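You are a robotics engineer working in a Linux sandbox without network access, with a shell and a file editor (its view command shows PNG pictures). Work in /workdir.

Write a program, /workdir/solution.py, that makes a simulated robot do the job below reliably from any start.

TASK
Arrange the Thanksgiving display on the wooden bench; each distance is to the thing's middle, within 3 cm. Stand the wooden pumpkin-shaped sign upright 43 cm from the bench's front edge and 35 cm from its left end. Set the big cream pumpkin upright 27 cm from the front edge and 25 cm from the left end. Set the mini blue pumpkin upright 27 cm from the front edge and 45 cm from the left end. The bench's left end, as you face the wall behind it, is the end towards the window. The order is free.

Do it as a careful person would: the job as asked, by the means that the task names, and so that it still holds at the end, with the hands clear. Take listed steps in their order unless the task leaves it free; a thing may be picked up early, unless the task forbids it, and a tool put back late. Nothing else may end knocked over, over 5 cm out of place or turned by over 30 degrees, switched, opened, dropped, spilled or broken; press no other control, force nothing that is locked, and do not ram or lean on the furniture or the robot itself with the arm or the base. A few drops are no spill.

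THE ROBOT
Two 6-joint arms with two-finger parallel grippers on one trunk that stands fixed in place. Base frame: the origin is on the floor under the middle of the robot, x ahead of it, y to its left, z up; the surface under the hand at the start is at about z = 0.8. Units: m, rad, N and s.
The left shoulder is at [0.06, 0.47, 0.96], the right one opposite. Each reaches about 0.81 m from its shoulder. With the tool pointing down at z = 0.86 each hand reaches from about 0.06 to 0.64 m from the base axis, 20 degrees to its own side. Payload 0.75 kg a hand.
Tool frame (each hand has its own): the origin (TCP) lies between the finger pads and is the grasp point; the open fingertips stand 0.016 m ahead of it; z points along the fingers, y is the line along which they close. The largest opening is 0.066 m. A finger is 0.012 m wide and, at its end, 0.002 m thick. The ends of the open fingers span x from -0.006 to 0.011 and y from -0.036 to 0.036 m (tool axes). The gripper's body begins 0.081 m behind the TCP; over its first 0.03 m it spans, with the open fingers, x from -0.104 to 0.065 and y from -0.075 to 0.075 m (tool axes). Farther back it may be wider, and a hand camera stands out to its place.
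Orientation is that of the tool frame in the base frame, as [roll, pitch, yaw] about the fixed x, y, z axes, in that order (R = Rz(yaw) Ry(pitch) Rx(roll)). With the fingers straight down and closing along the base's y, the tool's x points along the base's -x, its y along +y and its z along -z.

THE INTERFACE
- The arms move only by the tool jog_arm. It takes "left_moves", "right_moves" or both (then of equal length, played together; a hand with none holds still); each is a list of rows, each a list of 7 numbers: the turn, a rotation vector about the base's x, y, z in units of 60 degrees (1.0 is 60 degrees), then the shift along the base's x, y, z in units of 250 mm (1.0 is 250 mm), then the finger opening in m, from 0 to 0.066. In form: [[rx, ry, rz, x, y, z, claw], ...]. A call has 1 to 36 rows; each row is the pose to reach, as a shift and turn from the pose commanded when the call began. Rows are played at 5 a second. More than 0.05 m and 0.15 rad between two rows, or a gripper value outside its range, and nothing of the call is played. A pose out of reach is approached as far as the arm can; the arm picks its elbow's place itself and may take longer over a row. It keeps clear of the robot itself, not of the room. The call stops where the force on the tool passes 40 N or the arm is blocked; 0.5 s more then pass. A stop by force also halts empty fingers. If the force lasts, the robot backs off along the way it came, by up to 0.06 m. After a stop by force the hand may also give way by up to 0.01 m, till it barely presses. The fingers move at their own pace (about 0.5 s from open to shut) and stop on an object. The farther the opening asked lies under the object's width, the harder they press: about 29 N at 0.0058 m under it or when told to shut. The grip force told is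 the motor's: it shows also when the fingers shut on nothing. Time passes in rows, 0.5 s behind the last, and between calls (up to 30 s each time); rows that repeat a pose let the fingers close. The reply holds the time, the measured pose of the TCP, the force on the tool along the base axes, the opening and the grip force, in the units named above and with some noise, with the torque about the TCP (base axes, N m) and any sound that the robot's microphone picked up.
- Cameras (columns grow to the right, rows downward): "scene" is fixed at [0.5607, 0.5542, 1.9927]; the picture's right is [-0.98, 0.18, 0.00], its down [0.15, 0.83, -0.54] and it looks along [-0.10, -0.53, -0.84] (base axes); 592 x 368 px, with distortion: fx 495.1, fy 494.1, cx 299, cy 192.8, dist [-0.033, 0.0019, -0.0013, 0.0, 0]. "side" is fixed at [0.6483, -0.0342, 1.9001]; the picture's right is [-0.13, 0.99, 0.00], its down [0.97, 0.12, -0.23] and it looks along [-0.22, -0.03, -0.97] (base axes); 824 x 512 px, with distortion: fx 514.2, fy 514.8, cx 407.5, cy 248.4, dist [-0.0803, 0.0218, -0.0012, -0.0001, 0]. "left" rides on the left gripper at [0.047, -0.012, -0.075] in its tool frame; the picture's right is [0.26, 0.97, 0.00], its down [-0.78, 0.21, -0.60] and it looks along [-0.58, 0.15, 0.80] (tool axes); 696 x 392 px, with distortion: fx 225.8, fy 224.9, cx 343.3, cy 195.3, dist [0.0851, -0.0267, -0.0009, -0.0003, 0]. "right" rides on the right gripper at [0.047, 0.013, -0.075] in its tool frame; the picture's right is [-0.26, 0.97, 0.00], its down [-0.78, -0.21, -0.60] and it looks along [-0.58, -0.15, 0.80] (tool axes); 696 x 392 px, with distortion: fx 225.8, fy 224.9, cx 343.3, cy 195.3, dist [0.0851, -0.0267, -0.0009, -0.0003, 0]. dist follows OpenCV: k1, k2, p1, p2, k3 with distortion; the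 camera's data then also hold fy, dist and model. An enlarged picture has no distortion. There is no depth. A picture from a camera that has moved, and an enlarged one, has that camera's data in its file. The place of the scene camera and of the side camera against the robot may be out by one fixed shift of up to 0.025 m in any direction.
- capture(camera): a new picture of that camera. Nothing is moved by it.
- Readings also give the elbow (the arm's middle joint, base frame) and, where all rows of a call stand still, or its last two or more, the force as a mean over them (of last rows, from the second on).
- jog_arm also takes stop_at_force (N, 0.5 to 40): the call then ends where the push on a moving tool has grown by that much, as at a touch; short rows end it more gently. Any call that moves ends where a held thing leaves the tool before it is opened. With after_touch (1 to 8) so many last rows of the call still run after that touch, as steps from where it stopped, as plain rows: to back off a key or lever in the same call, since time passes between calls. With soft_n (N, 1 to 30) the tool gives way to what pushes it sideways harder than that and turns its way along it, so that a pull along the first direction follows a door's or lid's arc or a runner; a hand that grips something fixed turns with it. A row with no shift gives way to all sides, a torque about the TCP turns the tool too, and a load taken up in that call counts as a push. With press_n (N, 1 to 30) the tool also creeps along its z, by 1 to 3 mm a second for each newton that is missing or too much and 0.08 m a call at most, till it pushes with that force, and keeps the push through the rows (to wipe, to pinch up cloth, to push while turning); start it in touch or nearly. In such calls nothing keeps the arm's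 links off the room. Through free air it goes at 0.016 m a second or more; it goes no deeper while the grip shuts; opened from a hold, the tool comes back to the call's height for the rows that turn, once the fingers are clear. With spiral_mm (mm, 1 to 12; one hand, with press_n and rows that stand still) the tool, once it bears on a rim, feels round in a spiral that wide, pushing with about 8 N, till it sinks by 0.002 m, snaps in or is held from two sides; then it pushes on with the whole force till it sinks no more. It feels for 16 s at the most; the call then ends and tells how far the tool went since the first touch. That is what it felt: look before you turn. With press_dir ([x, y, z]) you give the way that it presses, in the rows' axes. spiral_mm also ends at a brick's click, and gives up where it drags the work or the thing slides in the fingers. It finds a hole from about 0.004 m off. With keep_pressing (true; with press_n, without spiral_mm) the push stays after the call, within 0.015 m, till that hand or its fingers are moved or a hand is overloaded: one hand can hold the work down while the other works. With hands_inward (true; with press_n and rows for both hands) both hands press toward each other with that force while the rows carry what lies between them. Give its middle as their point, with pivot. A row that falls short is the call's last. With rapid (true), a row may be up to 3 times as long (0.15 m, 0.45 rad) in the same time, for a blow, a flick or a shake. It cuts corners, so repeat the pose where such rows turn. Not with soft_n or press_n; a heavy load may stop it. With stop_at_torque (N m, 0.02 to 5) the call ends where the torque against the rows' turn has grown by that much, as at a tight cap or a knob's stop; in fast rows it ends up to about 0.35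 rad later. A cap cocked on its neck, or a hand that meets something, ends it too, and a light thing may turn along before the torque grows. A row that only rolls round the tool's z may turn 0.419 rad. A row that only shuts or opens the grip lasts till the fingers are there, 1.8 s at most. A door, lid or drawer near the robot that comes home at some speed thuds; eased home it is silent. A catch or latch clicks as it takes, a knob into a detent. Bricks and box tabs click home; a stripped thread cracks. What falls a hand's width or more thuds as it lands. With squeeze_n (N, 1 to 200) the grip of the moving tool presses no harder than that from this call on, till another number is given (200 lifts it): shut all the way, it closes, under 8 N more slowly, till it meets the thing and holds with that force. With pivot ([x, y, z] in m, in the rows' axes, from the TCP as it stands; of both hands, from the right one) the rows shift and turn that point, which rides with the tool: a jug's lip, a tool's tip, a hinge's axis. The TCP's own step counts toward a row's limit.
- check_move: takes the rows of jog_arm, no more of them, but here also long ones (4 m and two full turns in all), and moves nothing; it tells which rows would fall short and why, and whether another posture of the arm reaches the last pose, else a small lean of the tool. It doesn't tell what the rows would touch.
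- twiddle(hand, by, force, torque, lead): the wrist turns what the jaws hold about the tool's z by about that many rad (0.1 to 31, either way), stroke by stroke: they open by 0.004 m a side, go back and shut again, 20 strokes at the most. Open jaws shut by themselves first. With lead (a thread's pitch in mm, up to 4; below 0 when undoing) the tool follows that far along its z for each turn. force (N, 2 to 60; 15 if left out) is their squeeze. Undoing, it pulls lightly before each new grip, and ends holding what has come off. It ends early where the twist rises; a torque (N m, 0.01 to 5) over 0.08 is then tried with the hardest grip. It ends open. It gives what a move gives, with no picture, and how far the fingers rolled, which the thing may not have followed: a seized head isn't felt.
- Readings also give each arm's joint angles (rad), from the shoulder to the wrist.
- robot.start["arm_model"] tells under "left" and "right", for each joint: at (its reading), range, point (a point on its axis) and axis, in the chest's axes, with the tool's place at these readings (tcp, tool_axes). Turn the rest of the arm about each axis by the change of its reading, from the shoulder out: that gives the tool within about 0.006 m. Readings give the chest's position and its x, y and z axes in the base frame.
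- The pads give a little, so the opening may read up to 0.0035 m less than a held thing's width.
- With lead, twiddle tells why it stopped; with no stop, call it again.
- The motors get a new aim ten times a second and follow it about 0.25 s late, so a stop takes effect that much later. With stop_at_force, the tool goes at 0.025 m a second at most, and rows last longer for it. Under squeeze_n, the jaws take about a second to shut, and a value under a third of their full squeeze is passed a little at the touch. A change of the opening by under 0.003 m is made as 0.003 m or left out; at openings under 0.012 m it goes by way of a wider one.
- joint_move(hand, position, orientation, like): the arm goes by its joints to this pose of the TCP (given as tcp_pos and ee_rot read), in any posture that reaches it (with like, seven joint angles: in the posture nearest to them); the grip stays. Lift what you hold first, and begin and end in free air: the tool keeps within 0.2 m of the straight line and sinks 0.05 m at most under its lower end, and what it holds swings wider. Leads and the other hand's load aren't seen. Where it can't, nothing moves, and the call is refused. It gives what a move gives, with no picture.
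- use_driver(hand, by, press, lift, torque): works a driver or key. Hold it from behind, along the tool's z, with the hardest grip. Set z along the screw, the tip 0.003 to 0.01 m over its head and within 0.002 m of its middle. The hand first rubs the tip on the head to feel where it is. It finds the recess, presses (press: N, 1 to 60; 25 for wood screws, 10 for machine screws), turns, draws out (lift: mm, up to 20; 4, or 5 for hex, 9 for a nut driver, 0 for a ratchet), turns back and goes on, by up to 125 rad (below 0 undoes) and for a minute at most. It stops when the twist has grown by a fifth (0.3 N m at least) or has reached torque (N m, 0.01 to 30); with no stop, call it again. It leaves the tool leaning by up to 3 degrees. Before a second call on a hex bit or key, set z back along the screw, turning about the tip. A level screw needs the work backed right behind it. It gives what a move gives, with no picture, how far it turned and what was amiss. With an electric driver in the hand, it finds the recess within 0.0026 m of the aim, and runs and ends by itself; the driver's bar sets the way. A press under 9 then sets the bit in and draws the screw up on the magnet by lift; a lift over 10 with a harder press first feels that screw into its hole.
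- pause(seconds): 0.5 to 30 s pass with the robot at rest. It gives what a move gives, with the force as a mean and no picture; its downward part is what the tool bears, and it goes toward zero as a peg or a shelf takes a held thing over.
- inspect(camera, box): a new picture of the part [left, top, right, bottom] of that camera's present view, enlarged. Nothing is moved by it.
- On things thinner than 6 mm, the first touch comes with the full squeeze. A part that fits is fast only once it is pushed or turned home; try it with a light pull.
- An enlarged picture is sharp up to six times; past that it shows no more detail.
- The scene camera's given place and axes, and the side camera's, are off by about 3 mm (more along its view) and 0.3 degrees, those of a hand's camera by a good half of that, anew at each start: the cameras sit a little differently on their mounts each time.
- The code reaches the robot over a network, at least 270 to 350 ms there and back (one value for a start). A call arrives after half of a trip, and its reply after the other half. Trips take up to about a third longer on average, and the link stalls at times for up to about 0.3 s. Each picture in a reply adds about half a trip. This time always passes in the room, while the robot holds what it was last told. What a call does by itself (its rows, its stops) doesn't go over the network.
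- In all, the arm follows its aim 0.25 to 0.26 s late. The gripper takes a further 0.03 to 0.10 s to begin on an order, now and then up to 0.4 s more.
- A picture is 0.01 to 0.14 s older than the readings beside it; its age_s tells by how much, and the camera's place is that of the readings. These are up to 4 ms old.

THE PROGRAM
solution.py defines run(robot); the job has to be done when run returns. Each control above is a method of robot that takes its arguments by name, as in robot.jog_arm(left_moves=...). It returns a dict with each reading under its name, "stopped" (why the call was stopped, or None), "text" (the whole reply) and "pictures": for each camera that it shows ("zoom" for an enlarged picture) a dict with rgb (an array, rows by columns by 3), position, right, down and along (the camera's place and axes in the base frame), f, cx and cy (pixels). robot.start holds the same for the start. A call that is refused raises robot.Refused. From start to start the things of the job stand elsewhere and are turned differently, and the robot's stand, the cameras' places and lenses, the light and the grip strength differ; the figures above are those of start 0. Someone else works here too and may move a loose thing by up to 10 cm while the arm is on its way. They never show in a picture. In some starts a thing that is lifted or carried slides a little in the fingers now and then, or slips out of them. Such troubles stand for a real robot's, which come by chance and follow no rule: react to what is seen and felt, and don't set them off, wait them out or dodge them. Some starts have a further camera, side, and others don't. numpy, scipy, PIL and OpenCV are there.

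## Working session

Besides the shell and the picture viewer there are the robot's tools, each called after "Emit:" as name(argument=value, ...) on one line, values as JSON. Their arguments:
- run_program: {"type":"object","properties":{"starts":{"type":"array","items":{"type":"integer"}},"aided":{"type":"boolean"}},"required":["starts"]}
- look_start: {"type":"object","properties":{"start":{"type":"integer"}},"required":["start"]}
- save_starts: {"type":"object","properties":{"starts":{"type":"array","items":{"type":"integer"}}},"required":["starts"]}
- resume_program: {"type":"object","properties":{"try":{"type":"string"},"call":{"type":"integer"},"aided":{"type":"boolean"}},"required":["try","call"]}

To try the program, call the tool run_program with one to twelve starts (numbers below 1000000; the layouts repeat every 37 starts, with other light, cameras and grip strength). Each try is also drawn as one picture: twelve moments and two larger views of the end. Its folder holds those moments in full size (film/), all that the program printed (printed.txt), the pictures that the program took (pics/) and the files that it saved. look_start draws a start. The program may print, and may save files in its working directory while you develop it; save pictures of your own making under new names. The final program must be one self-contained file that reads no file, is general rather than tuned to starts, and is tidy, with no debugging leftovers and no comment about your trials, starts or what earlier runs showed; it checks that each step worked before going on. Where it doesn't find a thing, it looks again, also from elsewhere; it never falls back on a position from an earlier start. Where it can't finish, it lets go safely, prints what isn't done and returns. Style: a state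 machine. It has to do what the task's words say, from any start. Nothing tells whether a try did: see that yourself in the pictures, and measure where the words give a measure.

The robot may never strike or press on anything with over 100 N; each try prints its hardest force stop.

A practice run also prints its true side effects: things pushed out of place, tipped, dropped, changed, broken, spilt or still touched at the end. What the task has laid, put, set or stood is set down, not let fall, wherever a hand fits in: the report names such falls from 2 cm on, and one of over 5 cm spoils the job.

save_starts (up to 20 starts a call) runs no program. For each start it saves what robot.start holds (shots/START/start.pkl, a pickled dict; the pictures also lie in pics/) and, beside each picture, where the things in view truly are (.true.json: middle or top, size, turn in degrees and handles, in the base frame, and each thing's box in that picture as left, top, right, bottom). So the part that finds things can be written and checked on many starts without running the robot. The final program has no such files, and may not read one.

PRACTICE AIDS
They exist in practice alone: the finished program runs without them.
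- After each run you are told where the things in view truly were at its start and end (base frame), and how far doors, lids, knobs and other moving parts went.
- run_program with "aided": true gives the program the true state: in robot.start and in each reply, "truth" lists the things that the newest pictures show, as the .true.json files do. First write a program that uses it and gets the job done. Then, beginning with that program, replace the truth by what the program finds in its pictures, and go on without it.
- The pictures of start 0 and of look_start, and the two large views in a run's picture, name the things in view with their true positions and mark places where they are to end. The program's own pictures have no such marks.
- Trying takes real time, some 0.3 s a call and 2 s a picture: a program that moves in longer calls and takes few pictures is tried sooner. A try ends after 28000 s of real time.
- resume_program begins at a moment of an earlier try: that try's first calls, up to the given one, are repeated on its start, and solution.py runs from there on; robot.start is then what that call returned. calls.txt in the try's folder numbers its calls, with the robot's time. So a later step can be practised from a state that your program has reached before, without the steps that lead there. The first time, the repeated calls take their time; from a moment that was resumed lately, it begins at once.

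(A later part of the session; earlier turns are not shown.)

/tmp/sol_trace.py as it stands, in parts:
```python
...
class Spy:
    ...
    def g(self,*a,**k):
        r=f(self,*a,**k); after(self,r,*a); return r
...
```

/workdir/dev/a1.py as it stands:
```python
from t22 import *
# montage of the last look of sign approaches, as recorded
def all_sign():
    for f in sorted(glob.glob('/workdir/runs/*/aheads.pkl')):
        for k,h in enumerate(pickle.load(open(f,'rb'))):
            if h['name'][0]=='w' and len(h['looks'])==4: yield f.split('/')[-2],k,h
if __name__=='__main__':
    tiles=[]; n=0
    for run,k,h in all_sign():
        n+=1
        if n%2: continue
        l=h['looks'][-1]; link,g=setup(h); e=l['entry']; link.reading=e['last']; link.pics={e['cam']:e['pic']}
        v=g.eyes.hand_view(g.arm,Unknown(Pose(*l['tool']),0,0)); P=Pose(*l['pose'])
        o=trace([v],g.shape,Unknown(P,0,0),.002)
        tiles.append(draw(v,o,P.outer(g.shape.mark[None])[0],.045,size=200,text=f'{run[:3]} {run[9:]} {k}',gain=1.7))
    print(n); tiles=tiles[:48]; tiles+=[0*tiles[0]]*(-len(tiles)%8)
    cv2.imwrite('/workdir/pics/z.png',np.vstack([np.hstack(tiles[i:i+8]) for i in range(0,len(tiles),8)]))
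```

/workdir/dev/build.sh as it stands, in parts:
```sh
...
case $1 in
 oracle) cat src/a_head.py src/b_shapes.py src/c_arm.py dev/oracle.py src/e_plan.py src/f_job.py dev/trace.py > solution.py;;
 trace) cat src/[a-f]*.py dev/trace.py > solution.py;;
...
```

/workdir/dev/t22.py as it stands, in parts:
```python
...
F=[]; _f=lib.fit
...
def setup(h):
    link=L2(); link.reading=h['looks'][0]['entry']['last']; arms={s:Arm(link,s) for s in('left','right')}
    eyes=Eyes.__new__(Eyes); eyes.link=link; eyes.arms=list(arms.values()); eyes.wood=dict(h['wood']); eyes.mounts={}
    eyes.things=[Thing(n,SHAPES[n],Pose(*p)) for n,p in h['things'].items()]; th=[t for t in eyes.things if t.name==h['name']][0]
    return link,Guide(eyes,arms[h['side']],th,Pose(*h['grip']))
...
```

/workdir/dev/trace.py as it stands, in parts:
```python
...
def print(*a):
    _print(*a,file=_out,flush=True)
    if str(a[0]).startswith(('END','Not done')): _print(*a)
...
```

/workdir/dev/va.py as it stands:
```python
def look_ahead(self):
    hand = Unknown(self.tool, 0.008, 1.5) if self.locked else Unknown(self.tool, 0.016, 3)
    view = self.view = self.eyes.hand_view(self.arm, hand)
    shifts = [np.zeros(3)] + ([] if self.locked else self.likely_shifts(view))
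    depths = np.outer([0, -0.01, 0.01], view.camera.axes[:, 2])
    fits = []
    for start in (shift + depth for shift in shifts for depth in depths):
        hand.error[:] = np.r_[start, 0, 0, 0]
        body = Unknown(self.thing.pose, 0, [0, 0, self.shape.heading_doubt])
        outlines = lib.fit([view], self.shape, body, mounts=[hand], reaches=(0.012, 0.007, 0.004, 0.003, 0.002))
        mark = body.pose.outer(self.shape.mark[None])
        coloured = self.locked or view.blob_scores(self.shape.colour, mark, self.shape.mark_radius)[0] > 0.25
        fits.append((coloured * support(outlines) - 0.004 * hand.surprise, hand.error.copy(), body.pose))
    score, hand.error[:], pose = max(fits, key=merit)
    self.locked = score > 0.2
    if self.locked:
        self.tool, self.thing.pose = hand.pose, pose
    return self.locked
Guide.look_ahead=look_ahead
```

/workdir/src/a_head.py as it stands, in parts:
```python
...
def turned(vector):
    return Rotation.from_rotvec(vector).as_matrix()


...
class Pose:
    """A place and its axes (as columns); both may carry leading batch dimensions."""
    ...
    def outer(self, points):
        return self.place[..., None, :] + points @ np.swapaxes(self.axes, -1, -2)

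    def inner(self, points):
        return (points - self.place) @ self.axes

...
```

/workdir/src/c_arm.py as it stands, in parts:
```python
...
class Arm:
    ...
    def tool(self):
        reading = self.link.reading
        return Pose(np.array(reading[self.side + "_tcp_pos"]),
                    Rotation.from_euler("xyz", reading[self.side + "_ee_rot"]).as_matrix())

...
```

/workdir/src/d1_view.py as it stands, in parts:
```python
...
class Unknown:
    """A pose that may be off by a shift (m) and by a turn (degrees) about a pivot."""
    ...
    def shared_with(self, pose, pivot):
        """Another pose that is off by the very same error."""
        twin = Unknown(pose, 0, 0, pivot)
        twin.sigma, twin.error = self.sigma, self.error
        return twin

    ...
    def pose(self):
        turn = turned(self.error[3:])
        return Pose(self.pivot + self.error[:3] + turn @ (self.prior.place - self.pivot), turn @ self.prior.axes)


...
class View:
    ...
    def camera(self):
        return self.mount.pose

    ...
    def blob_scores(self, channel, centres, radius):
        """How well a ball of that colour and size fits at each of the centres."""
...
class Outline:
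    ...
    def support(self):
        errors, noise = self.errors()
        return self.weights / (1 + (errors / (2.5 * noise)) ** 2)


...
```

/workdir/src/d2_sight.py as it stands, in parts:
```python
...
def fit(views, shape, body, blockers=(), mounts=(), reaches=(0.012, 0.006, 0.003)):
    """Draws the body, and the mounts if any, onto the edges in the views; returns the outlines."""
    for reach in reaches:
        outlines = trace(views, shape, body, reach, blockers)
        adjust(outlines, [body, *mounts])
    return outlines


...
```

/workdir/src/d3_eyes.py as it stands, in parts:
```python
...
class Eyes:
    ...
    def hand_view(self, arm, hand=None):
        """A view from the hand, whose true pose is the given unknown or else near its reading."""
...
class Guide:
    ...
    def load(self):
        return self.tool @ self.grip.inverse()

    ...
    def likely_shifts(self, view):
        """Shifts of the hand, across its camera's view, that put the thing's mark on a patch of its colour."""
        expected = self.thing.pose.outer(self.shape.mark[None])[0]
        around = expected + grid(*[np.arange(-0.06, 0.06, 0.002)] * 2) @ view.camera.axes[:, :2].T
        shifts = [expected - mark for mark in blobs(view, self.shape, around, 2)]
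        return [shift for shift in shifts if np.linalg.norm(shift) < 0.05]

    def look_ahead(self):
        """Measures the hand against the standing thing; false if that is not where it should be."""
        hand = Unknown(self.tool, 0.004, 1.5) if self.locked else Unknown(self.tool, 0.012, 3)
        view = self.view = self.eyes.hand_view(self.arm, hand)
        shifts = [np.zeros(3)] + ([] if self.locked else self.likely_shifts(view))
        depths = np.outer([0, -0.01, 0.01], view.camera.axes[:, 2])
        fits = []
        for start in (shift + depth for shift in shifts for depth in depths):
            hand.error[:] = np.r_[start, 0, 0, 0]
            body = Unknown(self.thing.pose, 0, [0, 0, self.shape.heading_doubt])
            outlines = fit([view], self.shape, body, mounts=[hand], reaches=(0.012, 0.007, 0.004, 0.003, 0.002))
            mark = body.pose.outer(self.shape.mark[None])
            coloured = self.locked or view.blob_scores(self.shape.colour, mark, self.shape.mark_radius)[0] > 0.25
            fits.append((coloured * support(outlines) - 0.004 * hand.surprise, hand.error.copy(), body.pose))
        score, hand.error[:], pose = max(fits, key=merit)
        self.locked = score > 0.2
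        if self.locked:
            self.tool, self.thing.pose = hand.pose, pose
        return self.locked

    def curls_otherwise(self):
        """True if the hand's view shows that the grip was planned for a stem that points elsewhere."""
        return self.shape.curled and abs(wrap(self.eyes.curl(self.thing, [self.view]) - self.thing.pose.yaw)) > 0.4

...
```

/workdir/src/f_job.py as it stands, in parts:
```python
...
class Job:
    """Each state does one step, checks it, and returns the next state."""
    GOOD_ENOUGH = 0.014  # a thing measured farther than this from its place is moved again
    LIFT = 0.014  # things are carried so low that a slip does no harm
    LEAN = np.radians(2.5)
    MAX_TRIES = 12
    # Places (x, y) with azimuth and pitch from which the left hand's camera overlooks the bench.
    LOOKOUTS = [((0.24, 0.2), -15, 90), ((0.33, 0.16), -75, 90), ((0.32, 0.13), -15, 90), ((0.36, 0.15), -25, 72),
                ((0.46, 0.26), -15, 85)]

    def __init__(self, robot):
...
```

```bash
cd /workdir; cat src/e_plan.py; cat dev/trace.py; cat dev/ab.sh; ls dev runs | head -150
```

```text
# ---------------------------------------------------------------------------- planning

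STAND_OFF = 0.09  # the hand comes in along its fingers from this far


@dataclass
class Plan:
    """One arm takes a thing with one grip and carries it along a route."""
    thing: Thing
    arm: Arm
    grip: Pose
    route: Pose
    done: bool = False

    @property
    def run(self):
        """The travel from the route's start to each of its poses."""
        return np.r_[0, np.cumsum(travel(self.route[:-1], self.route[1:]))]


def travel(first, second):
    """How far apart standing poses are, with a turn counted as the way of a point 0.1 m out."""
    return np.linalg.norm(second.place - first.place, axis=-1) + 0.1 * np.abs(wrap(second.yaw - first.yaw))


def crowding(clearance, roomy):
    """Cost of passing close to something."""
    return np.where(clearance > 0.004, 4 * ramp(-clearance, -roomy, 0) ** 3, np.inf)


class Planner:
    """Chooses the arm, the grip, the heading and the route that keep most room to spare."""
    RELAY_COST = 3.0
    MAX_STOPS = 4
    # Places (x, y) where a thing may be set down in between, with the turn that it is given.
    STOPS = grid(np.arange(0.34, 0.63, 0.055), np.arange(-0.15, 0.16, 0.05), np.radians([-50, -25, 0, 15, 30, 50]))

    def __init__(self, arms, bench, thing, things):
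        self.arms, self.bench, self.thing, self.shape = arms, bench, thing, thing.shape
        self.others = [(t.shape, t.pose) for t in things if t is not thing and t.pose is not None]
        self.reserved = [(t.shape, t.at_goal(bench.yaw)) for t in things
                         if t is not thing and isinstance(t.shape, Pumpkin)]
        self.heaviness = ramp(self.shape.mass, 0.3, 0.5)
        grips = self.shape.grips
        own = (self.shape.distance(grips.tools.outer(GRIPPER[:, :3])) - GRIPPER[:, 3]).min(-1)
        self.grips, self.own_costs = grips.tools, grips.costs + crowding(own - 0.006, 0.015)

    def setbacks(self, arm):
        """Cost of each grip for being like one with which this arm did not get through."""
        angles = [Rotation.from_matrix(self.grips.axes @ plan.grip.axes.T).magnitude()
                  for plan in self.thing.plans if plan.arm is arm and not plan.done]
        return sum(0.5 + np.exp(-(angle / 0.25) ** 2) for angle in angles)

    def drawing_in(self, first, second):
        """Cost of shortening a long arm's span under a heavy load: its friction then reads as a collision."""
        shortening = np.maximum(first, 0.49) - np.maximum(second, 0.49)
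        return 250 * self.heaviness * np.maximum(shortening, 0)

    def hauling(self, first, last):
        """The same for a whole carry, in which the lift and the levelling also draw the arm in a little."""
        return self.drawing_in(first, last) + 4 * self.heaviness * ramp(first, 0.52, 0.55)

    def thing_clearance(self, poses, obstacles):
        clearance = np.ones(poses.place.shape[:-1])
        for shape, pose in obstacles:
            mine = shape.distance(pose.inner(poses.outer(self.shape.skin)))
            theirs = self.shape.distance(poses.inverse().outer(pose.outer(shape.skin)))
            clearance = np.minimum(clearance, np.minimum(mine.min(-1), theirs.min(-1)))
        return clearance

    def hand_clearance(self, arm, tools):
        centres, radii = arm.balls(tools, self.shape.grips.wide)
        clearance = np.ones(tools.place.shape[:-1])
        for shape, pose in self.others:
            clearance = np.minimum(clearance, (shape.distance(pose.inner(centres)) - radii).min(-1))
        return clearance

    def grip_costs(self, arm, pose):
        """The cost of going in to and out of every grip, with the thing standing at this pose."""
        tools = pose @ self.grips
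        costs = arm.strain(tools) + self.own_costs + self.setbacks(arm) / 2
        fine = np.isfinite(costs)
        tools = tools[fine]
        near = tools.backed(STAND_OFF)
        high = arm.above(near)
        way = [tools, tools.backed(STAND_OFF / 2), near]
        way += [near.shifted(k * (high.place - near.place)) for k in (0.33, 0.67, 1)]
        costs[fine] += 0.3 * np.max([arm.strain(step) for step in way], axis=0)
        costs[fine] += crowding(np.min([self.hand_clearance(arm, step) for step in way], axis=0), 0.05)
        return costs

    def route(self, arm, grip, end):
        """The best curve from where the thing stands to the end pose, and what it costs."""
        start = self.thing.pose
        share, angle, size = grid([0.1, 0.5, 0.9], np.radians(np.arange(0, 360, 45)), [0, 0.08, 0.16, 0.3]).T
        bends = start.place + share[:, None] * (end.place - start.place) + size[:, None] * aimed(angle, 0.0)[..., 0]

        def curve(bend, count):
            t = np.linspace(0, 1, count)[:, None]
            place = (1 - t) ** 2 * start.place + 2 * t * (1 - t) * bend[..., None, :] + t ** 2 * end.place
            return Pose.standing(place[..., 0], place[..., 1], start.yaw + t[:, 0] * wrap(end.yaw - start.yaw))

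        curves = curve(bends, 24)
        tools = curves @ grip
        clearance = np.minimum(self.thing_clearance(curves, self.others), self.hand_clearance(arm, tools))
        clearance += np.maximum(0.008 - clearance[:, :1], 0)
        depth = self.bench.inner(curves.place)[..., 0]
        costs = arm.strain(tools) + 3 * crowding(clearance, 0.06)
        costs += 100 * np.maximum(np.minimum(depth[:, :1], 0.12) - depth, 0)
        costs += 100 * np.maximum(depth - np.maximum(depth[:, :1], 0.46), 0)
        costs[np.abs(np.diff(arm.joints(tools), axis=1)).max((1, 2)) > 0.4] = np.inf
        costs = costs.mean(1) + 5 * np.linalg.norm(np.diff(curves.place, axis=1), axis=-1).sum(1)
        spans = arm.span(tools)
        costs += self.drawing_in(spans[:, :-1], spans[:, 1:]).sum(1) - self.drawing_in(spans[:, 0], spans[:, -1])
        return curve(bends[np.argmin(costs)], 1000), costs.min()

    def plan(self, aside):
        """The cheapest way to the goal, directly or by way of a stop, or else just aside; or None."""
        start = self.thing.pose
        goals = self.thing.at_goal(start.yaw + np.radians(np.arange(-180, 180, 5)))
        x, y, turn = self.STOPS[np.hypot(*(self.STOPS[:, :2] - start.place[:2]).T) > 0.05].T
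        stops = Pose.standing(x, y, start.yaw + turn)
        ends = Pose(np.vstack([goals.place, stops.place]), np.vstack([goals.axes, stops.axes]))
        final = np.arange(len(ends.place)) < len(goals.place)
        turns = 0.6 * wrap(ends.yaw[:, None] - np.r_[start.yaw, goals.yaw]) ** 2

        # These tables run over arms, end poses and grips.
        room = crowding(self.thing_clearance(ends, self.others), 0.05) * 2
        room[final] += 2 * crowding(self.thing_clearance(goals, self.reserved), 0.05)
        at_end = np.array([[self.grip_costs(arm, end) for end in ends] for arm in self.arms]) + room[:, None]
        at_start = np.array([[self.grip_costs(arm, start)] for arm in self.arms])
        spans = np.array([arm.span(ends[:, None] @ self.grips[None]) for arm in self.arms])
        first_spans = np.array([arm.span(start @ self.grips) for arm in self.arms])[:, None]
        costs = at_start + at_end + turns[:, :1] + self.hauling(first_spans, spans)
        carries = sum(plan.done for plan in self.thing.plans)
        for stop in np.flatnonzero(~final):
            if carries >= self.MAX_STOPS:
                costs[:, stop] = np.inf
            elif aside:
                costs[:, stop] += crowding(self.thing_clearance(ends[stop], self.reserved), 0.1)
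            else:
                onward = at_end[:, stop, None] + at_end[:, final] + turns[stop, 1:, None]
                onward += self.hauling(spans[:, stop, None], spans[:, final])
                costs[:, stop] += self.RELAY_COST * (1 + carries) + onward.min()

        best, lowest = None, np.inf
        for flat in np.argsort(costs, axis=None)[:200:4]:
            side, end, index = np.unravel_index(flat, costs.shape)
            if costs[side, end, index] + 0.5 >= lowest:
                break
            grip = self.grips[index]
            route, cost = self.route(self.arms[side], grip, ends[end])
            if costs[side, end, index] + cost < lowest:
                best = Plan(self.thing, self.arms[side], grip, route)
                lowest = costs[side, end, index] + cost
        return best


# ---- development tracing
import pickle, time
np.set_printoptions(precision=3,suppress=True,linewidth=220)
KEY={'cream':90,'mini':30,'wooden':0}
def truth_pose(t):
    k=t['name'].split()[0]; yaw=np.radians(t['yaw']+KEY[k]); P=Pose.standing(t['centre'][0],t['centre'][1],yaw)
    return P.shifted(P.axes@[0,.013,0]) if k=='wooden' else P
class Spy:
    def __init__(s,robot):
        s.r=robot; s.start=robot.start; s.Refused=robot.Refused; s.T={}; s.log=[]; s.jogs=[]; s.last=robot.start; s.tag=''; s.n=0; s.shown={}; s.note(robot.start); s.job=None
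    def note(s,r):
        for t in r.get('truth') or []:
            k=t['name'].split()[0]
            if (k in KEY and t['centre'][0]<.8) or k=='decorating': s.T[k]=t
    def diff(s):
        o=''
        for k in KEY:
            if k in s.T:
                t=s.T[k]; v=np.r_[t['centre'],t['yaw']/1000,t['tilt']/1000]
                if k not in s.shown or np.abs(v-s.shown[k]).max()>.0015:
                    s.shown[k]=v; o+=f" [{k} {np.array(t['centre'])} y{t['yaw']:.0f} t{t['tilt']:.0f}]"
        return o
    def jog_arm(s,**kw):
        p=s.job and s.job.plan
        if INJECT and s.tag=='carry' and p.thing.name in INJECT and not hasattr(p,'hit') and sum(hasattr(q,'hit') for q in p.thing.plans)<4:
            k=list(kw)[0]; rows=np.array(kw[k]); rng=np.random.default_rng(s.n+int(1e4*s.start['left_tcp_pos'][0]))
            if np.linalg.norm(rows[-1,3:5])*.25>.015 and rng.random()<.7:
                p.hit=1; a=rng.integers(0,max(1,len(rows)//2-1)); m=rng.integers(1,4); c=p.arm.opening+rng.uniform(.0005,.004)
                rows[a:a+m,6]=c; kw={k:rows.tolist()}; print(f'INJECT rows {a}+{m} of {len(rows)} claw {c*1e3:.1f} move',np.round(rows[-1,3:6]*250))
        r=s.r.jog_arm(**kw); s.n+=1; s.last=r; s.note(r); h=list(kw)[0][:-6]
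        s.jogs.append(dict(n=s.n,tag=s.tag,side=h,rows=kw[h+'_moves'],r={k:v for k,v in r.items() if k not in('pictures','truth')},truth=dict(s.T),thing=s.job.plan.thing.name if s.job and s.job.plan else None))
        extra=[l for l in r['text'].split('\n') if l and not l.startswith(('left','right','chest','time','stop'))]
        print(f"{s.n} {r['time_s']:.0f}s {s.tag} {h[0].upper()}",np.array(r[h+'_tcp_pos']),f"w{r[h+'_grip_width']*1e3:.1f} F{np.linalg.norm(r[h+'_wrist_force']):.0f} Fz{r[h+'_wrist_force'][2]:.0f}",(r['stopped'] or '')[:90],extra or '',s.diff())
        return r
    def keep(s,r,cam,key):
        s.n+=1; s.note(r); d=s.diff()
        if d: print(f'{s.n}    pic {cam}',d)
        SAVE_LOG and s.log.append(dict(n=s.n,tag=s.tag,cam=cam,zoom=key=='zoom',pic=r['pictures'][key],truth=dict(s.T),last={k:v for k,v in s.last.items() if k not in('pictures','truth')},
            thing=s.job.plan.thing.name if s.job and s.job.plan else None)); return r
    def capture(s,camera): return s.keep(s.r.capture(camera=camera),camera,camera)
    def inspect(s,camera,box): return s.keep(s.r.inspect(camera=camera,box=box),camera,'zoom')
def vs(spy,thing,pose):
    k=thing.name.split()[0]
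    if k not in spy.T: return ''
    t=spy.T[k]; tp=truth_pose(t); dz=t['centre'][2]-{'cream':.856,'mini':.830,'wooden':.922}[k]
    mid=pose.outer(thing.shape.middle[None])[0]-tp.outer(thing.shape.middle[None])[0]-dz*UP
    return f"est-true {np.round(mid*1e3).astype(int)} yaw {np.degrees(wrap(pose.yaw-tp.yaw)):.0f} z {(pose.place[2]-TOP)*1e3:.0f}/{dz*1e3:.0f} tilt {np.degrees(pose.tilt):.0f}/{t['tilt']:.0f}"
_support=support; SUP=[]
def support(o):
    SUP.append(_support(o)); return SUP[-1]
def hook(cls,name,after):
    f=getattr(cls,name)
    def g(self,*a,**k):
        r=f(self,*a,**k); after(self,r,*a); return r
    setattr(cls,name,g)
def err(g): return f"E {np.round(g.shift*1e3).astype(int)} {np.round(np.degrees(Rotation.from_matrix(g.tool.axes@g.arm.tool.axes.T).as_rotvec()),1)}"
hook(Guide,'look_ahead',lambda g,r: print('     ahead',r,f'{max(SUP[-3:]):.2f}',err(g),vs(g.eyes.link.robot,g.thing,g.thing.pose),'off',np.round(g.arm.tool.inner(g.aim(g.thing.pose).place)*1e3,1)))
hook(Guide,'look_at_load',lambda g,r: print('     load',f'{max(SUP[-4:-1]):.2f} {SUP[-1]:.2f}',err(g),vs(g.eyes.link.robot,g.thing,g.load),'grip',np.round(g.grip.place*1e3).astype(int),f'slid {np.linalg.norm(g.grip.place-g.taken.place)*1e3:.0f}','' if r else 'INSECURE'))
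hook(Guide,'find_load',lambda g,r: print('     find',f'{max(SUP[-18:]):.2f}',err(g),vs(g.eyes.link.robot,g.thing,g.load),'lean',np.round(np.degrees(g.load.axes[2,:2]),1),'grip',np.round(g.grip.place*1e3).astype(int)))
def looked(e,r,*a):
    print('     look',r,' | '.join(f"{t.name[0]} {'' if t.seen else 'UNSEEN'} {vs(e.link.robot,t,t.pose)[9:].split(' z')[0] if t.pose else ''}" for t in e.things))
hook(Eyes,'locate',lambda e,r,*a: (r or e.link.robot.tag=='inspect' or not all(t.seen for t in e.things)) and looked(e,r)); hook(Eyes,'look_from',looked)
hook(Eyes,'study',lambda e,r,t: print('     study',t.name,f'{SUP[-1]:.2f}',vs(e.link.robot,t,t.pose)))
hook(Guide,'curls_otherwise',lambda g,r: g.shape.curled and print('     curl',r,f'{np.degrees(wrap(ALL_ROUND[np.argmax(sum(g.thing.curl_votes))]-g.thing.pose.yaw)):.0f}'))
def surveyed(e,r,*a):
    T=e.link.robot.T; L=T.get('decorating',{}).get('centre',[0,0])[1]+1.01; o=''
    for t in e.things:
        ol=r and sight(e.views.values(),t); k=t.name.split()[0]
        if ol and k in T: o+=f" {k[0]}{np.round((e.bench.inner(ol[0].body.pose.place)[:2]-truth_pose(T[k]).place[:2]+[.2,L])*1e3).astype(int)}"
    print('     survey',r,r and f'{e.bench.place[:2]} {np.degrees(e.bench.yaw):.1f}',f'L{L:.2f} errs',o)
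hook(Eyes,'survey',surveyed)
def run(robot):
    spy=Spy(robot)
    if NO_SIDE: spy.start={**spy.start,'pictures':{k:v for k,v in spy.start['pictures'].items() if k!='side'}}
    job=Job(spy); spy.job=job
    state=job.survey
    try:
        while state:
            spy.tag=state.__name__; t0=time.process_time()
            if spy.tag=='approach':
                p=job.plan; tools=p.route@p.grip; az=np.degrees(np.arctan2(tools.axes[:,1,1],tools.axes[:,0,1]))-90
                print(f'PLAN {p.thing.name} {p.arm.side} final={np.linalg.norm(p.route[-1].place-p.thing.goal)<.02} pitch {np.degrees(np.arcsin(-tools.axes[0,2,2])):.0f} az {az[0]:.0f}>{az[-1]:.0f} rel {np.degrees(wrap(np.radians(az[0])-p.route[0].yaw)):.0f} D {np.linalg.norm(p.arm.wrist(tools),axis=1).max():.3f} to',p.route[-1].place[:2],f'yaw {np.degrees(p.route[-1].yaw):.0f}')
            state=state()
    finally:
        L=spy.T.get('decorating',{}).get('centre',[0,0])[1]+1.01
        G={'cream':(.47,L-.25),'wooden':(.63,L-.35),'mini':(.47,L-.45)}
        print('END',' '.join(f"{k} {np.round((np.array(spy.T[k]['centre'][:2])-G[k])*1e3).astype(int)} t{spy.T[k]['tilt']:.0f}" for k in G if k in spy.T),'tries',[len(t.plans) for t in job.things])
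        pickle.dump(({k:v for k,v in spy.start.items() if k not in('pictures','truth')},spy.jogs),open('jogs.pkl','wb'))
        if SAVE_LOG: pickle.dump(spy.log,open('log.pkl','wb'))
SAVE_LOG=True
INJECT=()
NO_SIDE=False
STRESS = False
if STRESS:
    Planner.drawing_in=lambda self,a,b: 0*(a-b)
_print=print; _out=open('log.txt','w')
def print(*a):
    _print(*a,file=_out,flush=True)
    if str(a[0]).startswith(('END','Not done')): _print(*a)
LIMIT=4
_choose=Job.choose
def choose(self):
    if LIMIT and (len(self.things[1].plans)>=LIMIT or self.things[1].miss<.02): return None
    return _choose(self)
Job.choose=choose
ulimit -v 2500000; export OPENBLAS_NUM_THREADS=1 OMP_NUM_THREADS=1
timeout 200 python3 a6.py 1 0/100
for v in "$@"; do echo == $v; (timeout 400 python3 a6.py 4 0/2 $v.py > /tmp/a.txt & timeout 400 python3 a6.py 4 1/2 $v.py > /tmp/b.txt; wait); cat /tmp/a.txt /tmp/b.txt | cut -c1-120; done; date
dev:
a1.py
a2.py
a3.py
a4.py
a5.py
a6.py
a7.py
ab.sh
aheads.py
b25.sh
b26.sh
build.sh
calib.py
camerr.py
col.py
col2.py
cut.py
cut2.py
dist.py
dist2.py
e1.py
e2.py
e3.py
e4.py
exp_grip.py
fing.py
fitshape.py
fitstem.py
geo.py
hands.py
holds.py
k1.py
kin.py
lagfit.py
lib.py
mem.py
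mkset.py
mkstem.py
mkstem2.py
mkzoom.py
mot.py
oracle.py
picks.py
plantest.py
probe.py
probe2.py
probe3.py
rect.py
ref.pkl
replay.py
rerun.py
sag.py
sag2.py
sag3.py
score.py
seq.py
set.pkl
shape.pkl
sheet.py
slides.py
stem.pkl
stem1.py
stem2.pkl
stem2.py
stem3.py
stem4.py
stem5.py
stops.py
stops2.py
sum.py
sysid.py
t1.py
t10.py
t11.py
t12.py
t13.py
t14.py
t15.py
t16.py
t17.py
t18.py
t19.py
t2.py
t20.py
t21.py
t22.py
t23.py
t24.py
t25.py
t26.py
t27.py
t28.py
t3.py
t4.py
t5.py
t6.py
t7.py
t8.py
t9.py
torque.py
trace.py
trips.py
u1.py
un.py
v.sh
v0.py
va.py
vb.py
wser.py
zooms.pkl

runs:
003_start10
003_start6
005_start10
005_start15
005_start2
005_start20
005_start7
005_start8
006_start0
006_start14
007_start0
007_start11
007_start14
007_start5
008_start0
008_start14
009_start1
010_start1
011_start1
011_start2
011_start3
011_start4
012_start2
012_start3
012_start4
012_start9
013_start2
013_start3
013_start4
013_start9
014_start1
014_start3
014_start4
014_start5
014_start6
014_start7
014_start8
```

```bash
cd /workdir/dev; cat a6.py; cat aheads.py; ls -la /tmp/*.pkl /workdir/dev/*.pkl 2>/dev/null; free -m; df -h /workdir | tail -1
```

```text
# sequential look_ahead under perturbed hand errors against a joint-fit reference: a6.py VARIANT PART
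from a1 import *
from t22 import _f
import os
SH=SHAPES['wooden sign']; M=np.array([[-.0058,0,.2226]])
def reference(h):
    link,g=setup(h); views=[]; hand=None
    for l in h['looks']:
        e=l['entry']; link.reading=e['last']; link.pics={e['cam']:e['pic']}; g.look_ahead(); F.clear()
    for l in h['looks'][:0:-1]:
        e=l['entry']; link.reading=e['last']; link.pics={e['cam']:e['pic']}
        hand=hand or Unknown(g.tool,.02,3); views.append(g.eyes.hand_view(g.arm,hand.shared_with(g.tool,g.tool.place)))
    P=Pose(*h['looks'][-1]['pose']); fits=[]
    for d in (0,.008,-.008,.015):
        hand.error[:]=np.r_[d*views[0].camera.axes[:,2],0,0,0]; body=Unknown(P,0,[0,0,1])
        o=_f(views,SH,body,mounts=[hand],reaches=(.007,.004,.003,.002,.002)); fits.append((support(o),hand.pose,body.pose))
    s,tool,pose=max(fits,key=merit); link.reading=h['looks'][-1]['entry']['last']; g.tool=tool
    return tool.inner(pose.outer(M))[0],g.shift,g.twist
H=list(all_sign())
if not os.path.exists('ref.pkl'): pickle.dump({(r,k):reference(h) for r,k,h in H},open('ref.pkl','wb'))
REF=pickle.load(open('ref.pkl','rb'))
if len(sys.argv)>3: exec(open(sys.argv[3]).read())
part,parts=map(int,sys.argv[2].split('/')); E=[]; lost=0; T=[]
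for n,(run,k,h) in enumerate(H):
    if n%parts!=part: continue
    ref,shift,twist=REF[run,k]
    for rep in range(int(sys.argv[1])):
        rng=np.random.default_rng(n*10+rep); link,g=setup(h)
        if rep: g.shift=shift+rng.normal(size=3)*.013; g.twist=twist@turned(rng.normal(size=3)*.045)
        d0=np.linalg.norm(g.shift-shift)*1e3; oks=[]; tr=[]
        for l in h['looks']:
            e=l['entry']; link.reading=e['last']; link.pics={e['cam']:e['pic']}; F.clear(); oks.append(g.look_ahead()); tr.append(max(f[3] for f in F))
            if not oks[-1]: break
        if not all(oks): lost+=1; print('  lost',run,k,rep,len(oks),f'd0 {d0:.0f}',np.round(tr,2).tolist()); continue
        e=(g.tool.inner(g.thing.pose.outer(M))[0]-ref)*1e3; E.append(e); T.append(np.degrees(Rotation.from_matrix(g.twist@twist.T).magnitude()))
        if np.linalg.norm(e)>4: print('  off',run,k,rep,e,f'd0 {d0:.0f} twist {T[-1]:.0f}',np.round(tr,2).tolist())
E=np.array(E); N=np.linalg.norm(E,axis=1); print('n',len(E),'lost',lost,'mean',E.mean(0),'sd',E.std(0),'>4:',(N>4).sum(),'>7:',(N>7).sum(),'twist',np.percentile(T,[50,90,99]))
# replays aided runs with their own code, and saves every approach's look_ahead inputs:  aheads.py PREFIX...
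import sys,glob,pickle,os,types,numpy as np,cv2
exec(open('holds.py').read().split("P=lambda")[0])
P=lambda p:(p.place.copy(),p.axes.copy())
for d in sorted(sum([glob.glob(f'/workdir/runs/{p}*') for p in sys.argv[1:]],[])):
    if os.path.exists(d+'/aheads.pkl') or not os.path.exists(d+'/log.pkl'): continue
    src=open(d+'/solution.py').read(); no_side='NO_SIDE=True' in src
    M=types.ModuleType('m'); sys.modules['m']=M; exec(src.split('# ---- development tracing')[0],M.__dict__)
    R=Fake(d)
    if no_side: R.start['pictures'].pop('side')
    out=[]; old=M.Guide.look_ahead; oldl=M.Guide.look_at_load
    def new(g):
        if not hasattr(g,'rec'):
            g.rec=dict(name=g.thing.name,side=g.arm.side,grip=P(g.grip),wood=dict(g.eyes.wood),pose=P(g.thing.pose),
               mounts={c:(P(m.prior),m.error.copy()) for c,m in g.eyes.mounts.items()},things={t.name:P(t.pose) for t in g.eyes.things if t.pose},looks=[],bench=P(g.eyes.bench),loads=[]); out.append(g.rec)
        n=R.n; r=old(g); g.rec['looks'].append(dict(entry=R.L[n+1],tool=P(g.tool),pose=P(g.thing.pose),ok=r)); return r
    def newl(g):
        n=R.n; r=oldl(g)
        if len(g.rec['loads'])<1: g.rec['loads'].append(dict(entry=R.L[n+1],grip=P(g.grip),taken=P(g.taken),ok=r))
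        return r
    M.Guide.look_ahead=new; M.Guide.look_at_load=newl
    try: M.run(R); end='full'
    except Out: end='diverged'
    for h in out:
        for l in h['looks']+h['loads']:
            e=l['entry']; e['pic']={**e['pic'],'rgb':cv2.imencode('.png',e['pic']['rgb'])[1]}
    pickle.dump(out,open(d+'/aheads.pkl','wb')); print(d,end,R.n,[(h['name'][0],len(h['looks'])) for h in out],flush=True)
-rw-r--r-- 1 agent agent     28808 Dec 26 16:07 /workdir/dev/ref.pkl
-rw-r--r-- 1 agent agent 126729023 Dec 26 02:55 /workdir/dev/set.pkl
-rw-r--r-- 1 agent agent  61665206 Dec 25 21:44 /workdir/dev/shape.pkl
-rw-r--r-- 1 agent agent   1155428 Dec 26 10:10 /workdir/dev/stem.pkl
-rw-r--r-- 1 agent agent 239260942 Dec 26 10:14 /workdir/dev/stem2.pkl
-rw-r--r-- 1 agent agent  41878639 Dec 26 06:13 /workdir/dev/zooms.pkl
               total        used        free      shared  buff/cache   available
Mem:            3984         427        3118          13         729        3557
Swap:              0           0           0
/dev/vda        252G   37G   45G  46% /
```

```bash
cd /workdir; python3 - <<'EOF'
p='src/d3_eyes.py'; s=open(p).read()
a=s.index('        hand = Unknown(self.tool, 0.004, 1.5) if self.locked'); b=s.index('    def curls_otherwise')
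s=s[:a]+'''        hand = Unknown(self.tool, 0.008, 1.5) if self.locked else Unknown(self.tool, 0.016, 3)
        earlier, view = self.view, self.eyes.hand_view(self.arm, hand)
        if self.locked:  # two views tell the distance better than one
            earlier.mount = hand.shared_with(earlier.camera, earlier.mount.pivot + earlier.mount.error[:3])
            views, shifts = [view, earlier], [np.zeros(3)]
        else:
            views, shifts = [view], [np.zeros(3), *self.likely_shifts(view)]
        depths = np.outer([0, -0.01, 0.01], view.camera.axes[:, 2])
        fits = []
        for start in (shift + depth for shift in shifts for depth in depths):
            hand.error[:] = np.r_[start, 0, 0, 0]
            body = Unknown(self.thing.pose, 0, [0, 0, self.shape.heading_doubt])
            outlines = fit(views, self.shape, body, mounts=[hand], reaches=(0.012, 0.007, 0.004, 0.003, 0.002))
            mark = body.pose.outer(self.shape.mark[None])
            coloured = self.locked or view.blob_scores(self.shape.colour, mark, self.shape.mark_radius)[0] > 0.25
            present = support([outline for outline in outlines if outline.view is view]) > 0.2
            fits.append((coloured * present * support(outlines) - 0.004 * hand.surprise, hand.error.copy(), body.pose))
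        score, hand.error[:], pose = max(fits, key=merit)
        self.view, self.locked = view, score > 0.2
        if self.locked:
            self.tool, self.thing.pose = hand.pose, pose
        return self.locked

'''+s[b:]
open(p,'w').write(s)
p='src/f_job.py'; s=open(p).read()
s=s.replace('GOOD_ENOUGH = 0.014','GOOD_ENOUGH = 0.017')
open(p,'w').write(s)
EOF
cd dev; cat lib.py | head -40; cat a1.py; cat t22.py | head -40; bash ab.sh v0
```

```text
import sys,time,pickle,glob,numpy as np,cv2
sys.path.insert(0,'/workdir'); sys.path.insert(0,'/workdir/dev')
import geo
from mont import mont
for f in sorted(glob.glob('/workdir/src/[a-f]*.py')): exec(compile(open(f).read(),f,'exec'))
np.set_printoptions(precision=1,suppress=True,linewidth=220)
KEY={'cream':90,'mini':30,'wooden':0}
NAME={n.split()[0]:n for n in PLACES}
def truth_pose(t):
    k=t['name'].split()[0]; yaw=np.radians(t['yaw']+KEY[k]); P=Pose.standing(t['centre'][0],t['centre'][1],yaw)
    return P.shifted(P.axes@[0,.013,0]) if k=='wooden' else P
def load(i):
    import json
    s=pickle.load(open(f'/workdir/shots/{i}/start.pkl','rb')); T={}
    for c in s['pictures']:
        for t in json.load(open(f'/workdir/shots/{i}/pics/000_{c}.true.json'))['things']:
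            if t['centre'][0]<.87: T[t['name'].split()[0]]=t
    return s,T
class Still:
    def __init__(s,r): s.start=r
def mkview(pic,cam,reading,wood=None):
    link=Link(Still(reading)); arms={h:Arm(link,h) for h in ('left','right')}
    if cam in arms:
        v=View(pic,Unknown(camera_pose(pic),.008,3,arms[cam].tool.place)); v.hide_fingers(arms[cam].tool.inverse()@camera_pose(pic),arms[cam].opening)
    else:
        v=View(pic,Unknown(camera_pose(pic),.012,.3))
        for a in arms.values(): v.hide_arm(a)
    v.wood=v.wood_colour() if wood is None else wood; v.develop(v.wood); v.rgb=pic['rgb']; return v
def draw(v,outlines,centre=None,rad=None,size=300,text='',gain=1.5):
    im=np.clip(v.rgb[...,::-1]*float(gain),0,255).astype(np.uint8); im[v.free==0]=im[v.free==0]//2+np.uint8([40,0,40])
    if centre is None: k=size/im.shape[1]; o=np.zeros(2); sz=(size,int(im.shape[0]*k))
    else:
        c=v.project(centre[None])[0]; r=rad*v.scale(centre[None])[0]; k=size/(2*r); o=c-r; sz=(size,size)
    im=cv2.warpAffine(im,np.array([[k,0,-k*o[0]],[0,k,-k*o[1]]]),sz,flags=cv2.INTER_CUBIC)
    for ol in outlines:
        if ol.view is not v: continue
        for p,s in zip((v.project(ol.body.pose.outer(ol.points))-o)*k,ol.support()):
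            cv2.circle(im,(int(p[0]*4),int(p[1]*4)),5,(0,int(255*s),int(255*(1-s))),-1,cv2.LINE_AA,2)
    cv2.putText(im,text,(3,14),0,.45,(0,255,255),1,cv2.LINE_AA); return im
STARTS=list(range(40))+list(range(1000,1010))+list(range(501010,501015))+list(range(901015,901020))
from t22 import *
# montage of the last look of sign approaches, as recorded
def all_sign():
    for f in sorted(glob.glob('/workdir/runs/*/aheads.pkl')):
        for k,h in enumerate(pickle.load(open(f,'rb'))):
            if h['name'][0]=='w' and len(h['looks'])==4: yield f.split('/')[-2],k,h
if __name__=='__main__':
    tiles=[]; n=0
    for run,k,h in all_sign():
        n+=1
        if n%2: continue
        l=h['looks'][-1]; link,g=setup(h); e=l['entry']; link.reading=e['last']; link.pics={e['cam']:e['pic']}
        v=g.eyes.hand_view(g.arm,Unknown(Pose(*l['tool']),0,0)); P=Pose(*l['pose'])
        o=trace([v],g.shape,Unknown(P,0,0),.002)
        tiles.append(draw(v,o,P.outer(g.shape.mark[None])[0],.045,size=200,text=f'{run[:3]} {run[9:]} {k}',gain=1.7))
    print(n); tiles=tiles[:48]; tiles+=[0*tiles[0]]*(-len(tiles)%8)
    cv2.imwrite('/workdir/pics/z.png',np.vstack([np.hstack(tiles[i:i+8]) for i in range(0,len(tiles),8)]))
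from lib import *
import lib
# replays approaches through Guide.look_ahead and draws them: t22.py RUN index...
class L2:
    def picture(s,cam): p=s.pics[cam]; return {**p,'rgb':cv2.imdecode(p['rgb'],1)}
F=[]; _f=lib.fit
def fit2(views,*a,**k):
    r=_f(views,*a,**k); F.append((views,r,views[0].mount.error.copy(),support(r))); return r
lib.fit=fit2
_V=View.__init__
def vi(s,p,m): _V(s,p,m); s.rgb=p['rgb']
View.__init__=vi
def setup(h):
    link=L2(); link.reading=h['looks'][0]['entry']['last']; arms={s:Arm(link,s) for s in('left','right')}
    eyes=Eyes.__new__(Eyes); eyes.link=link; eyes.arms=list(arms.values()); eyes.wood=dict(h['wood']); eyes.mounts={}
    eyes.things=[Thing(n,SHAPES[n],Pose(*p)) for n,p in h['things'].items()]; th=[t for t in eyes.things if t.name==h['name']][0]
    return link,Guide(eyes,arms[h['side']],th,Pose(*h['grip']))
def replay(h):
    link,g=setup(h)
    for l in h['looks']:
        e=l['entry']; link.reading=e['last']; link.pics={e['cam']:e['pic']}; F.clear()
        ok=g.look_ahead(); yield g,ok,l
if __name__=='__main__':
    H=pickle.load(open(f'/workdir/runs/{sys.argv[1]}/aheads.pkl','rb')); rows=[]
    for k in sys.argv[2:]:
        row=[]
        for i,(g,ok,l) in enumerate(replay(H[int(k)])):
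            print(k,i,ok,np.round(g.shift*1e3),[f'{f[3]:.2f}' for f in F])
            vs,o,err,s=min(F,key=lambda f:np.linalg.norm(f[0][0].mount.pivot+f[2][:3]-g.tool.place)); vs[0].mount.error[:]=err
            if i in(0,3): row.append(draw(vs[0],o,size=696,gain=2,text=f'{k} {i} {s:.2f}'))
        rows.append(np.hstack(row))
    cv2.imwrite('/workdir/pics/z.png',np.vstack(rows))
n 2 lost 0 mean [-0.4  0.2  0.4] sd [0.4 0.2 0. ] >4: 0 >7: 0 twist [0.9 1.  1. ]
== v0
  off 028_start3121 1 1 [ 3.4  0.6 -2.7] d0 12 twist 5 [0.36, 0.42, 0.52, 0.56]
  off 028_start3121 1 2 [ 4.   0.8 -3.3] d0 15 twist 6 [0.38, 0.42, 0.51, 0.53]
n 228 lost 0 mean [0.1 0.1 0. ] sd [0.7 0.3 0.8] >4: 2 >7: 0 twist [0.8 1.9 5.4]
  lost 024_start3106 2 3 1 d0 37 [0.09]
  lost 032_start4013 2 2 1 d0 22 [0.17]
n 226 lost 2 mean [ 0.   0.1 -0. ] sd [0.6 0.4 0.6] >4: 0 >7: 0 twist [0.7 2.  4.2]
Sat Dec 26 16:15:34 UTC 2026
```

```bash
cd /workdir/dev; cat > a8.py <<'EOF'
from t22 import *
part=int(sys.argv[1]); name=sys.argv[2]; E=[]; n=0
for f in sorted(glob.glob('/workdir/runs/*/aheads.pkl')):
    for k,h in enumerate(pickle.load(open(f,'rb'))):
        if h['name'][0]!=name or len(h['looks'])!=4 or not all(l['ok'] for l in h['looks']): continue
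        n+=1
        if n%2!=part: continue
        M=Pose(*h['grip']).place[None]; l=h['looks'][-1]; ref=Pose(*l['tool']).inner(Pose(*l['pose']).outer(M))[0]; out=[]
        for rep in range(2):
            rng=np.random.default_rng(n); link,g=setup(h)
            if rep: g.shift=shift+rng.normal(size=3)*.011; g.twist=twist@turned(rng.normal(size=3)*.04)
            oks=[]
            for l in h['looks']:
                e=l['entry']; link.reading=e['last']; link.pics={e['cam']:e['pic']}; F.clear(); oks.append(g.look_ahead())
                if not oks[-1]: break
            shift,twist=g.shift,g.twist
            if not all(oks): print('lost',f.split('/')[-2],k,rep,len(oks)); continue
            e=(g.tool.inner(g.thing.pose.outer(M))[0]-ref)*1e3; E.append(e)
            if np.linalg.norm(e)>3.5: print('off',f.split('/')[-2],k,rep,e,np.round(g.shift*1e3))
E=np.array(E); print(name,len(E),E.mean(0),E.std(0),np.abs(E).max(0))
EOF
ulimit -v 2500000; export OPENBLAS_NUM_THREADS=1 OMP_NUM_THREADS=1
for nm in c m; do timeout 200 python3 a8.py 0 $nm > /tmp/a.txt & timeout 200 python3 a8.py 1 $nm > /tmp/b.txt; wait; cat /tmp/a.txt /tmp/b.txt; done
```

```text
off 022_start3004 0 1 [ 8.3  0.5 -0.9] [  0. -16.   1.]
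off 022_start3016 1 1 [-9.4  0.8  5.1] [ -8. -11.   2.]
off 024_start3101 0 0 [ 3.  -0.6 -2.3] [ 8.  5. -2.]
off 024_start3101 0 1 [ 7.3 -1.3 -4.6] [13.  6. -2.]
off 028_start3113 0 1 [ 4.1  1.9 -2.4] [12. -0.  2.]
off 028_start3118 1 1 [ 3.2 -0.4 -2. ] [ 6.  2. -5.]
c 78 [ 0.6 -0.  -0.4] [2.2 0.6 1.2] [9.4 1.9 5.1]
off 022_start3016 0 1 [-3.9  1.2  2. ] [ -1. -11.   2.]
off 028_start3113 1 1 [ 3.8  0.1 -0.3] [ 4.  3. -3.]
off 029_start3125 1 0 [ 3.7 -0.  -0.1] [ -3. -10.  -0.]
off 029_start3125 1 1 [ 9.2 -1.6 -0.9] [ -4. -16.  -0.]
off 029_start3135 0 1 [ 3.1  0.6 -1.8] [-6.  5. -2.]
off 032_start4015 0 1 [-5.   0.5  2.7] [  5. -17.   1.]
c 78 [ 0.3 -0.  -0.1] [1.8 0.4 0.8] [9.2 1.6 2.7]
m 50 [ 0.1  0.1 -0.2] [0.2 0.2 0.1] [0.8 0.6 0.7]
m 52 [ 0.   0.1 -0.2] [0.2 0.2 0.2] [0.7 0.4 0.9]
```

```bash
cd /workdir/dev; python3 - <<'EOF'
s=open('/workdir/keep/src_v3/d3_eyes.py').read()
a=s.index('    def look_ahead'); b=s.index('    def curls_otherwise')
import textwrap
open('vold.py','w').write(textwrap.dedent(s[a:b]).replace('= fit(','= lib.fit(')+'\nGuide.look_ahead=look_ahead\n')
t=open('a8.py').read().replace("for f in sorted","if len(sys.argv)>3: exec(open(sys.argv[3]).read())\nfor f in sorted",1); open('a8.py','w').write(t)
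EOF
ulimit -v 2500000; export OPENBLAS_NUM_THREADS=1 OMP_NUM_THREADS=1
for nm in c; do timeout 200 python3 a8.py 0 $nm vold.py > /tmp/a.txt & timeout 200 python3 a8.py 1 $nm vold.py > /tmp/b.txt; wait; cat /tmp/a.txt /tmp/b.txt; done
```

```text
off 022_start3004 0 1 [ 7.3  1.  -0.8] [ -1. -16.   1.]
off 022_start3016 1 1 [-8.7  0.6  5. ] [ -7. -10.   3.]
off 023_start3004 0 1 [ 4.6  1.1 -2.3] [-3.  3. -2.]
off 023_start3010 1 1 [ 6.8 -4.1 -2.6] [12. -4.  9.]
off 023_start3016 0 1 [ 3.2  0.  -1.8] [ 10. -15.   3.]
off 028_start3113 0 1 [ 3.5  2.5 -1.7] [11. -1.  2.]
off 028_start3115 0 1 [-3.8 -0.8  1.9] [-6. -4. -1.]
off 029_start3130 1 1 [-3.5  1.8  2.8] [-2. -3.  3.]
off 029_start3131 1 1 [-3.3 -0.9  1.2] [-5. 10. -3.]
off 032_start4015 1 1 [ 4.8 -0.5 -2.5] [ 17. -19.  -0.]
c 78 [ 0.4 -0.  -0.2] [2.1 0.7 1. ] [8.7 4.1 5. ]
off 023_start3004 1 1 [13.5 -2.5 -3.2] [ 13. -13.   1.]
off 023_start3013 0 1 [-6.1  0.1  3.4] [ 3.  6. -3.]
off 024_start3104 0 1 [ 3.5 -0.1 -1.5] [ 5. -7. -6.]
off 028_start3113 1 1 [ 4.2 -0.  -0.1] [ 5.  3. -2.]
off 028_start3117 0 1 [-3.6  0.2  1.8] [ 4.  1. -5.]
off 029_start3125 1 1 [ 4.7 -2.8 -0.5] [  0. -12.  -1.]
c 78 [ 0.5 -0.1 -0.2] [2.  0.5 0.7] [13.5  2.8  3.4]
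```

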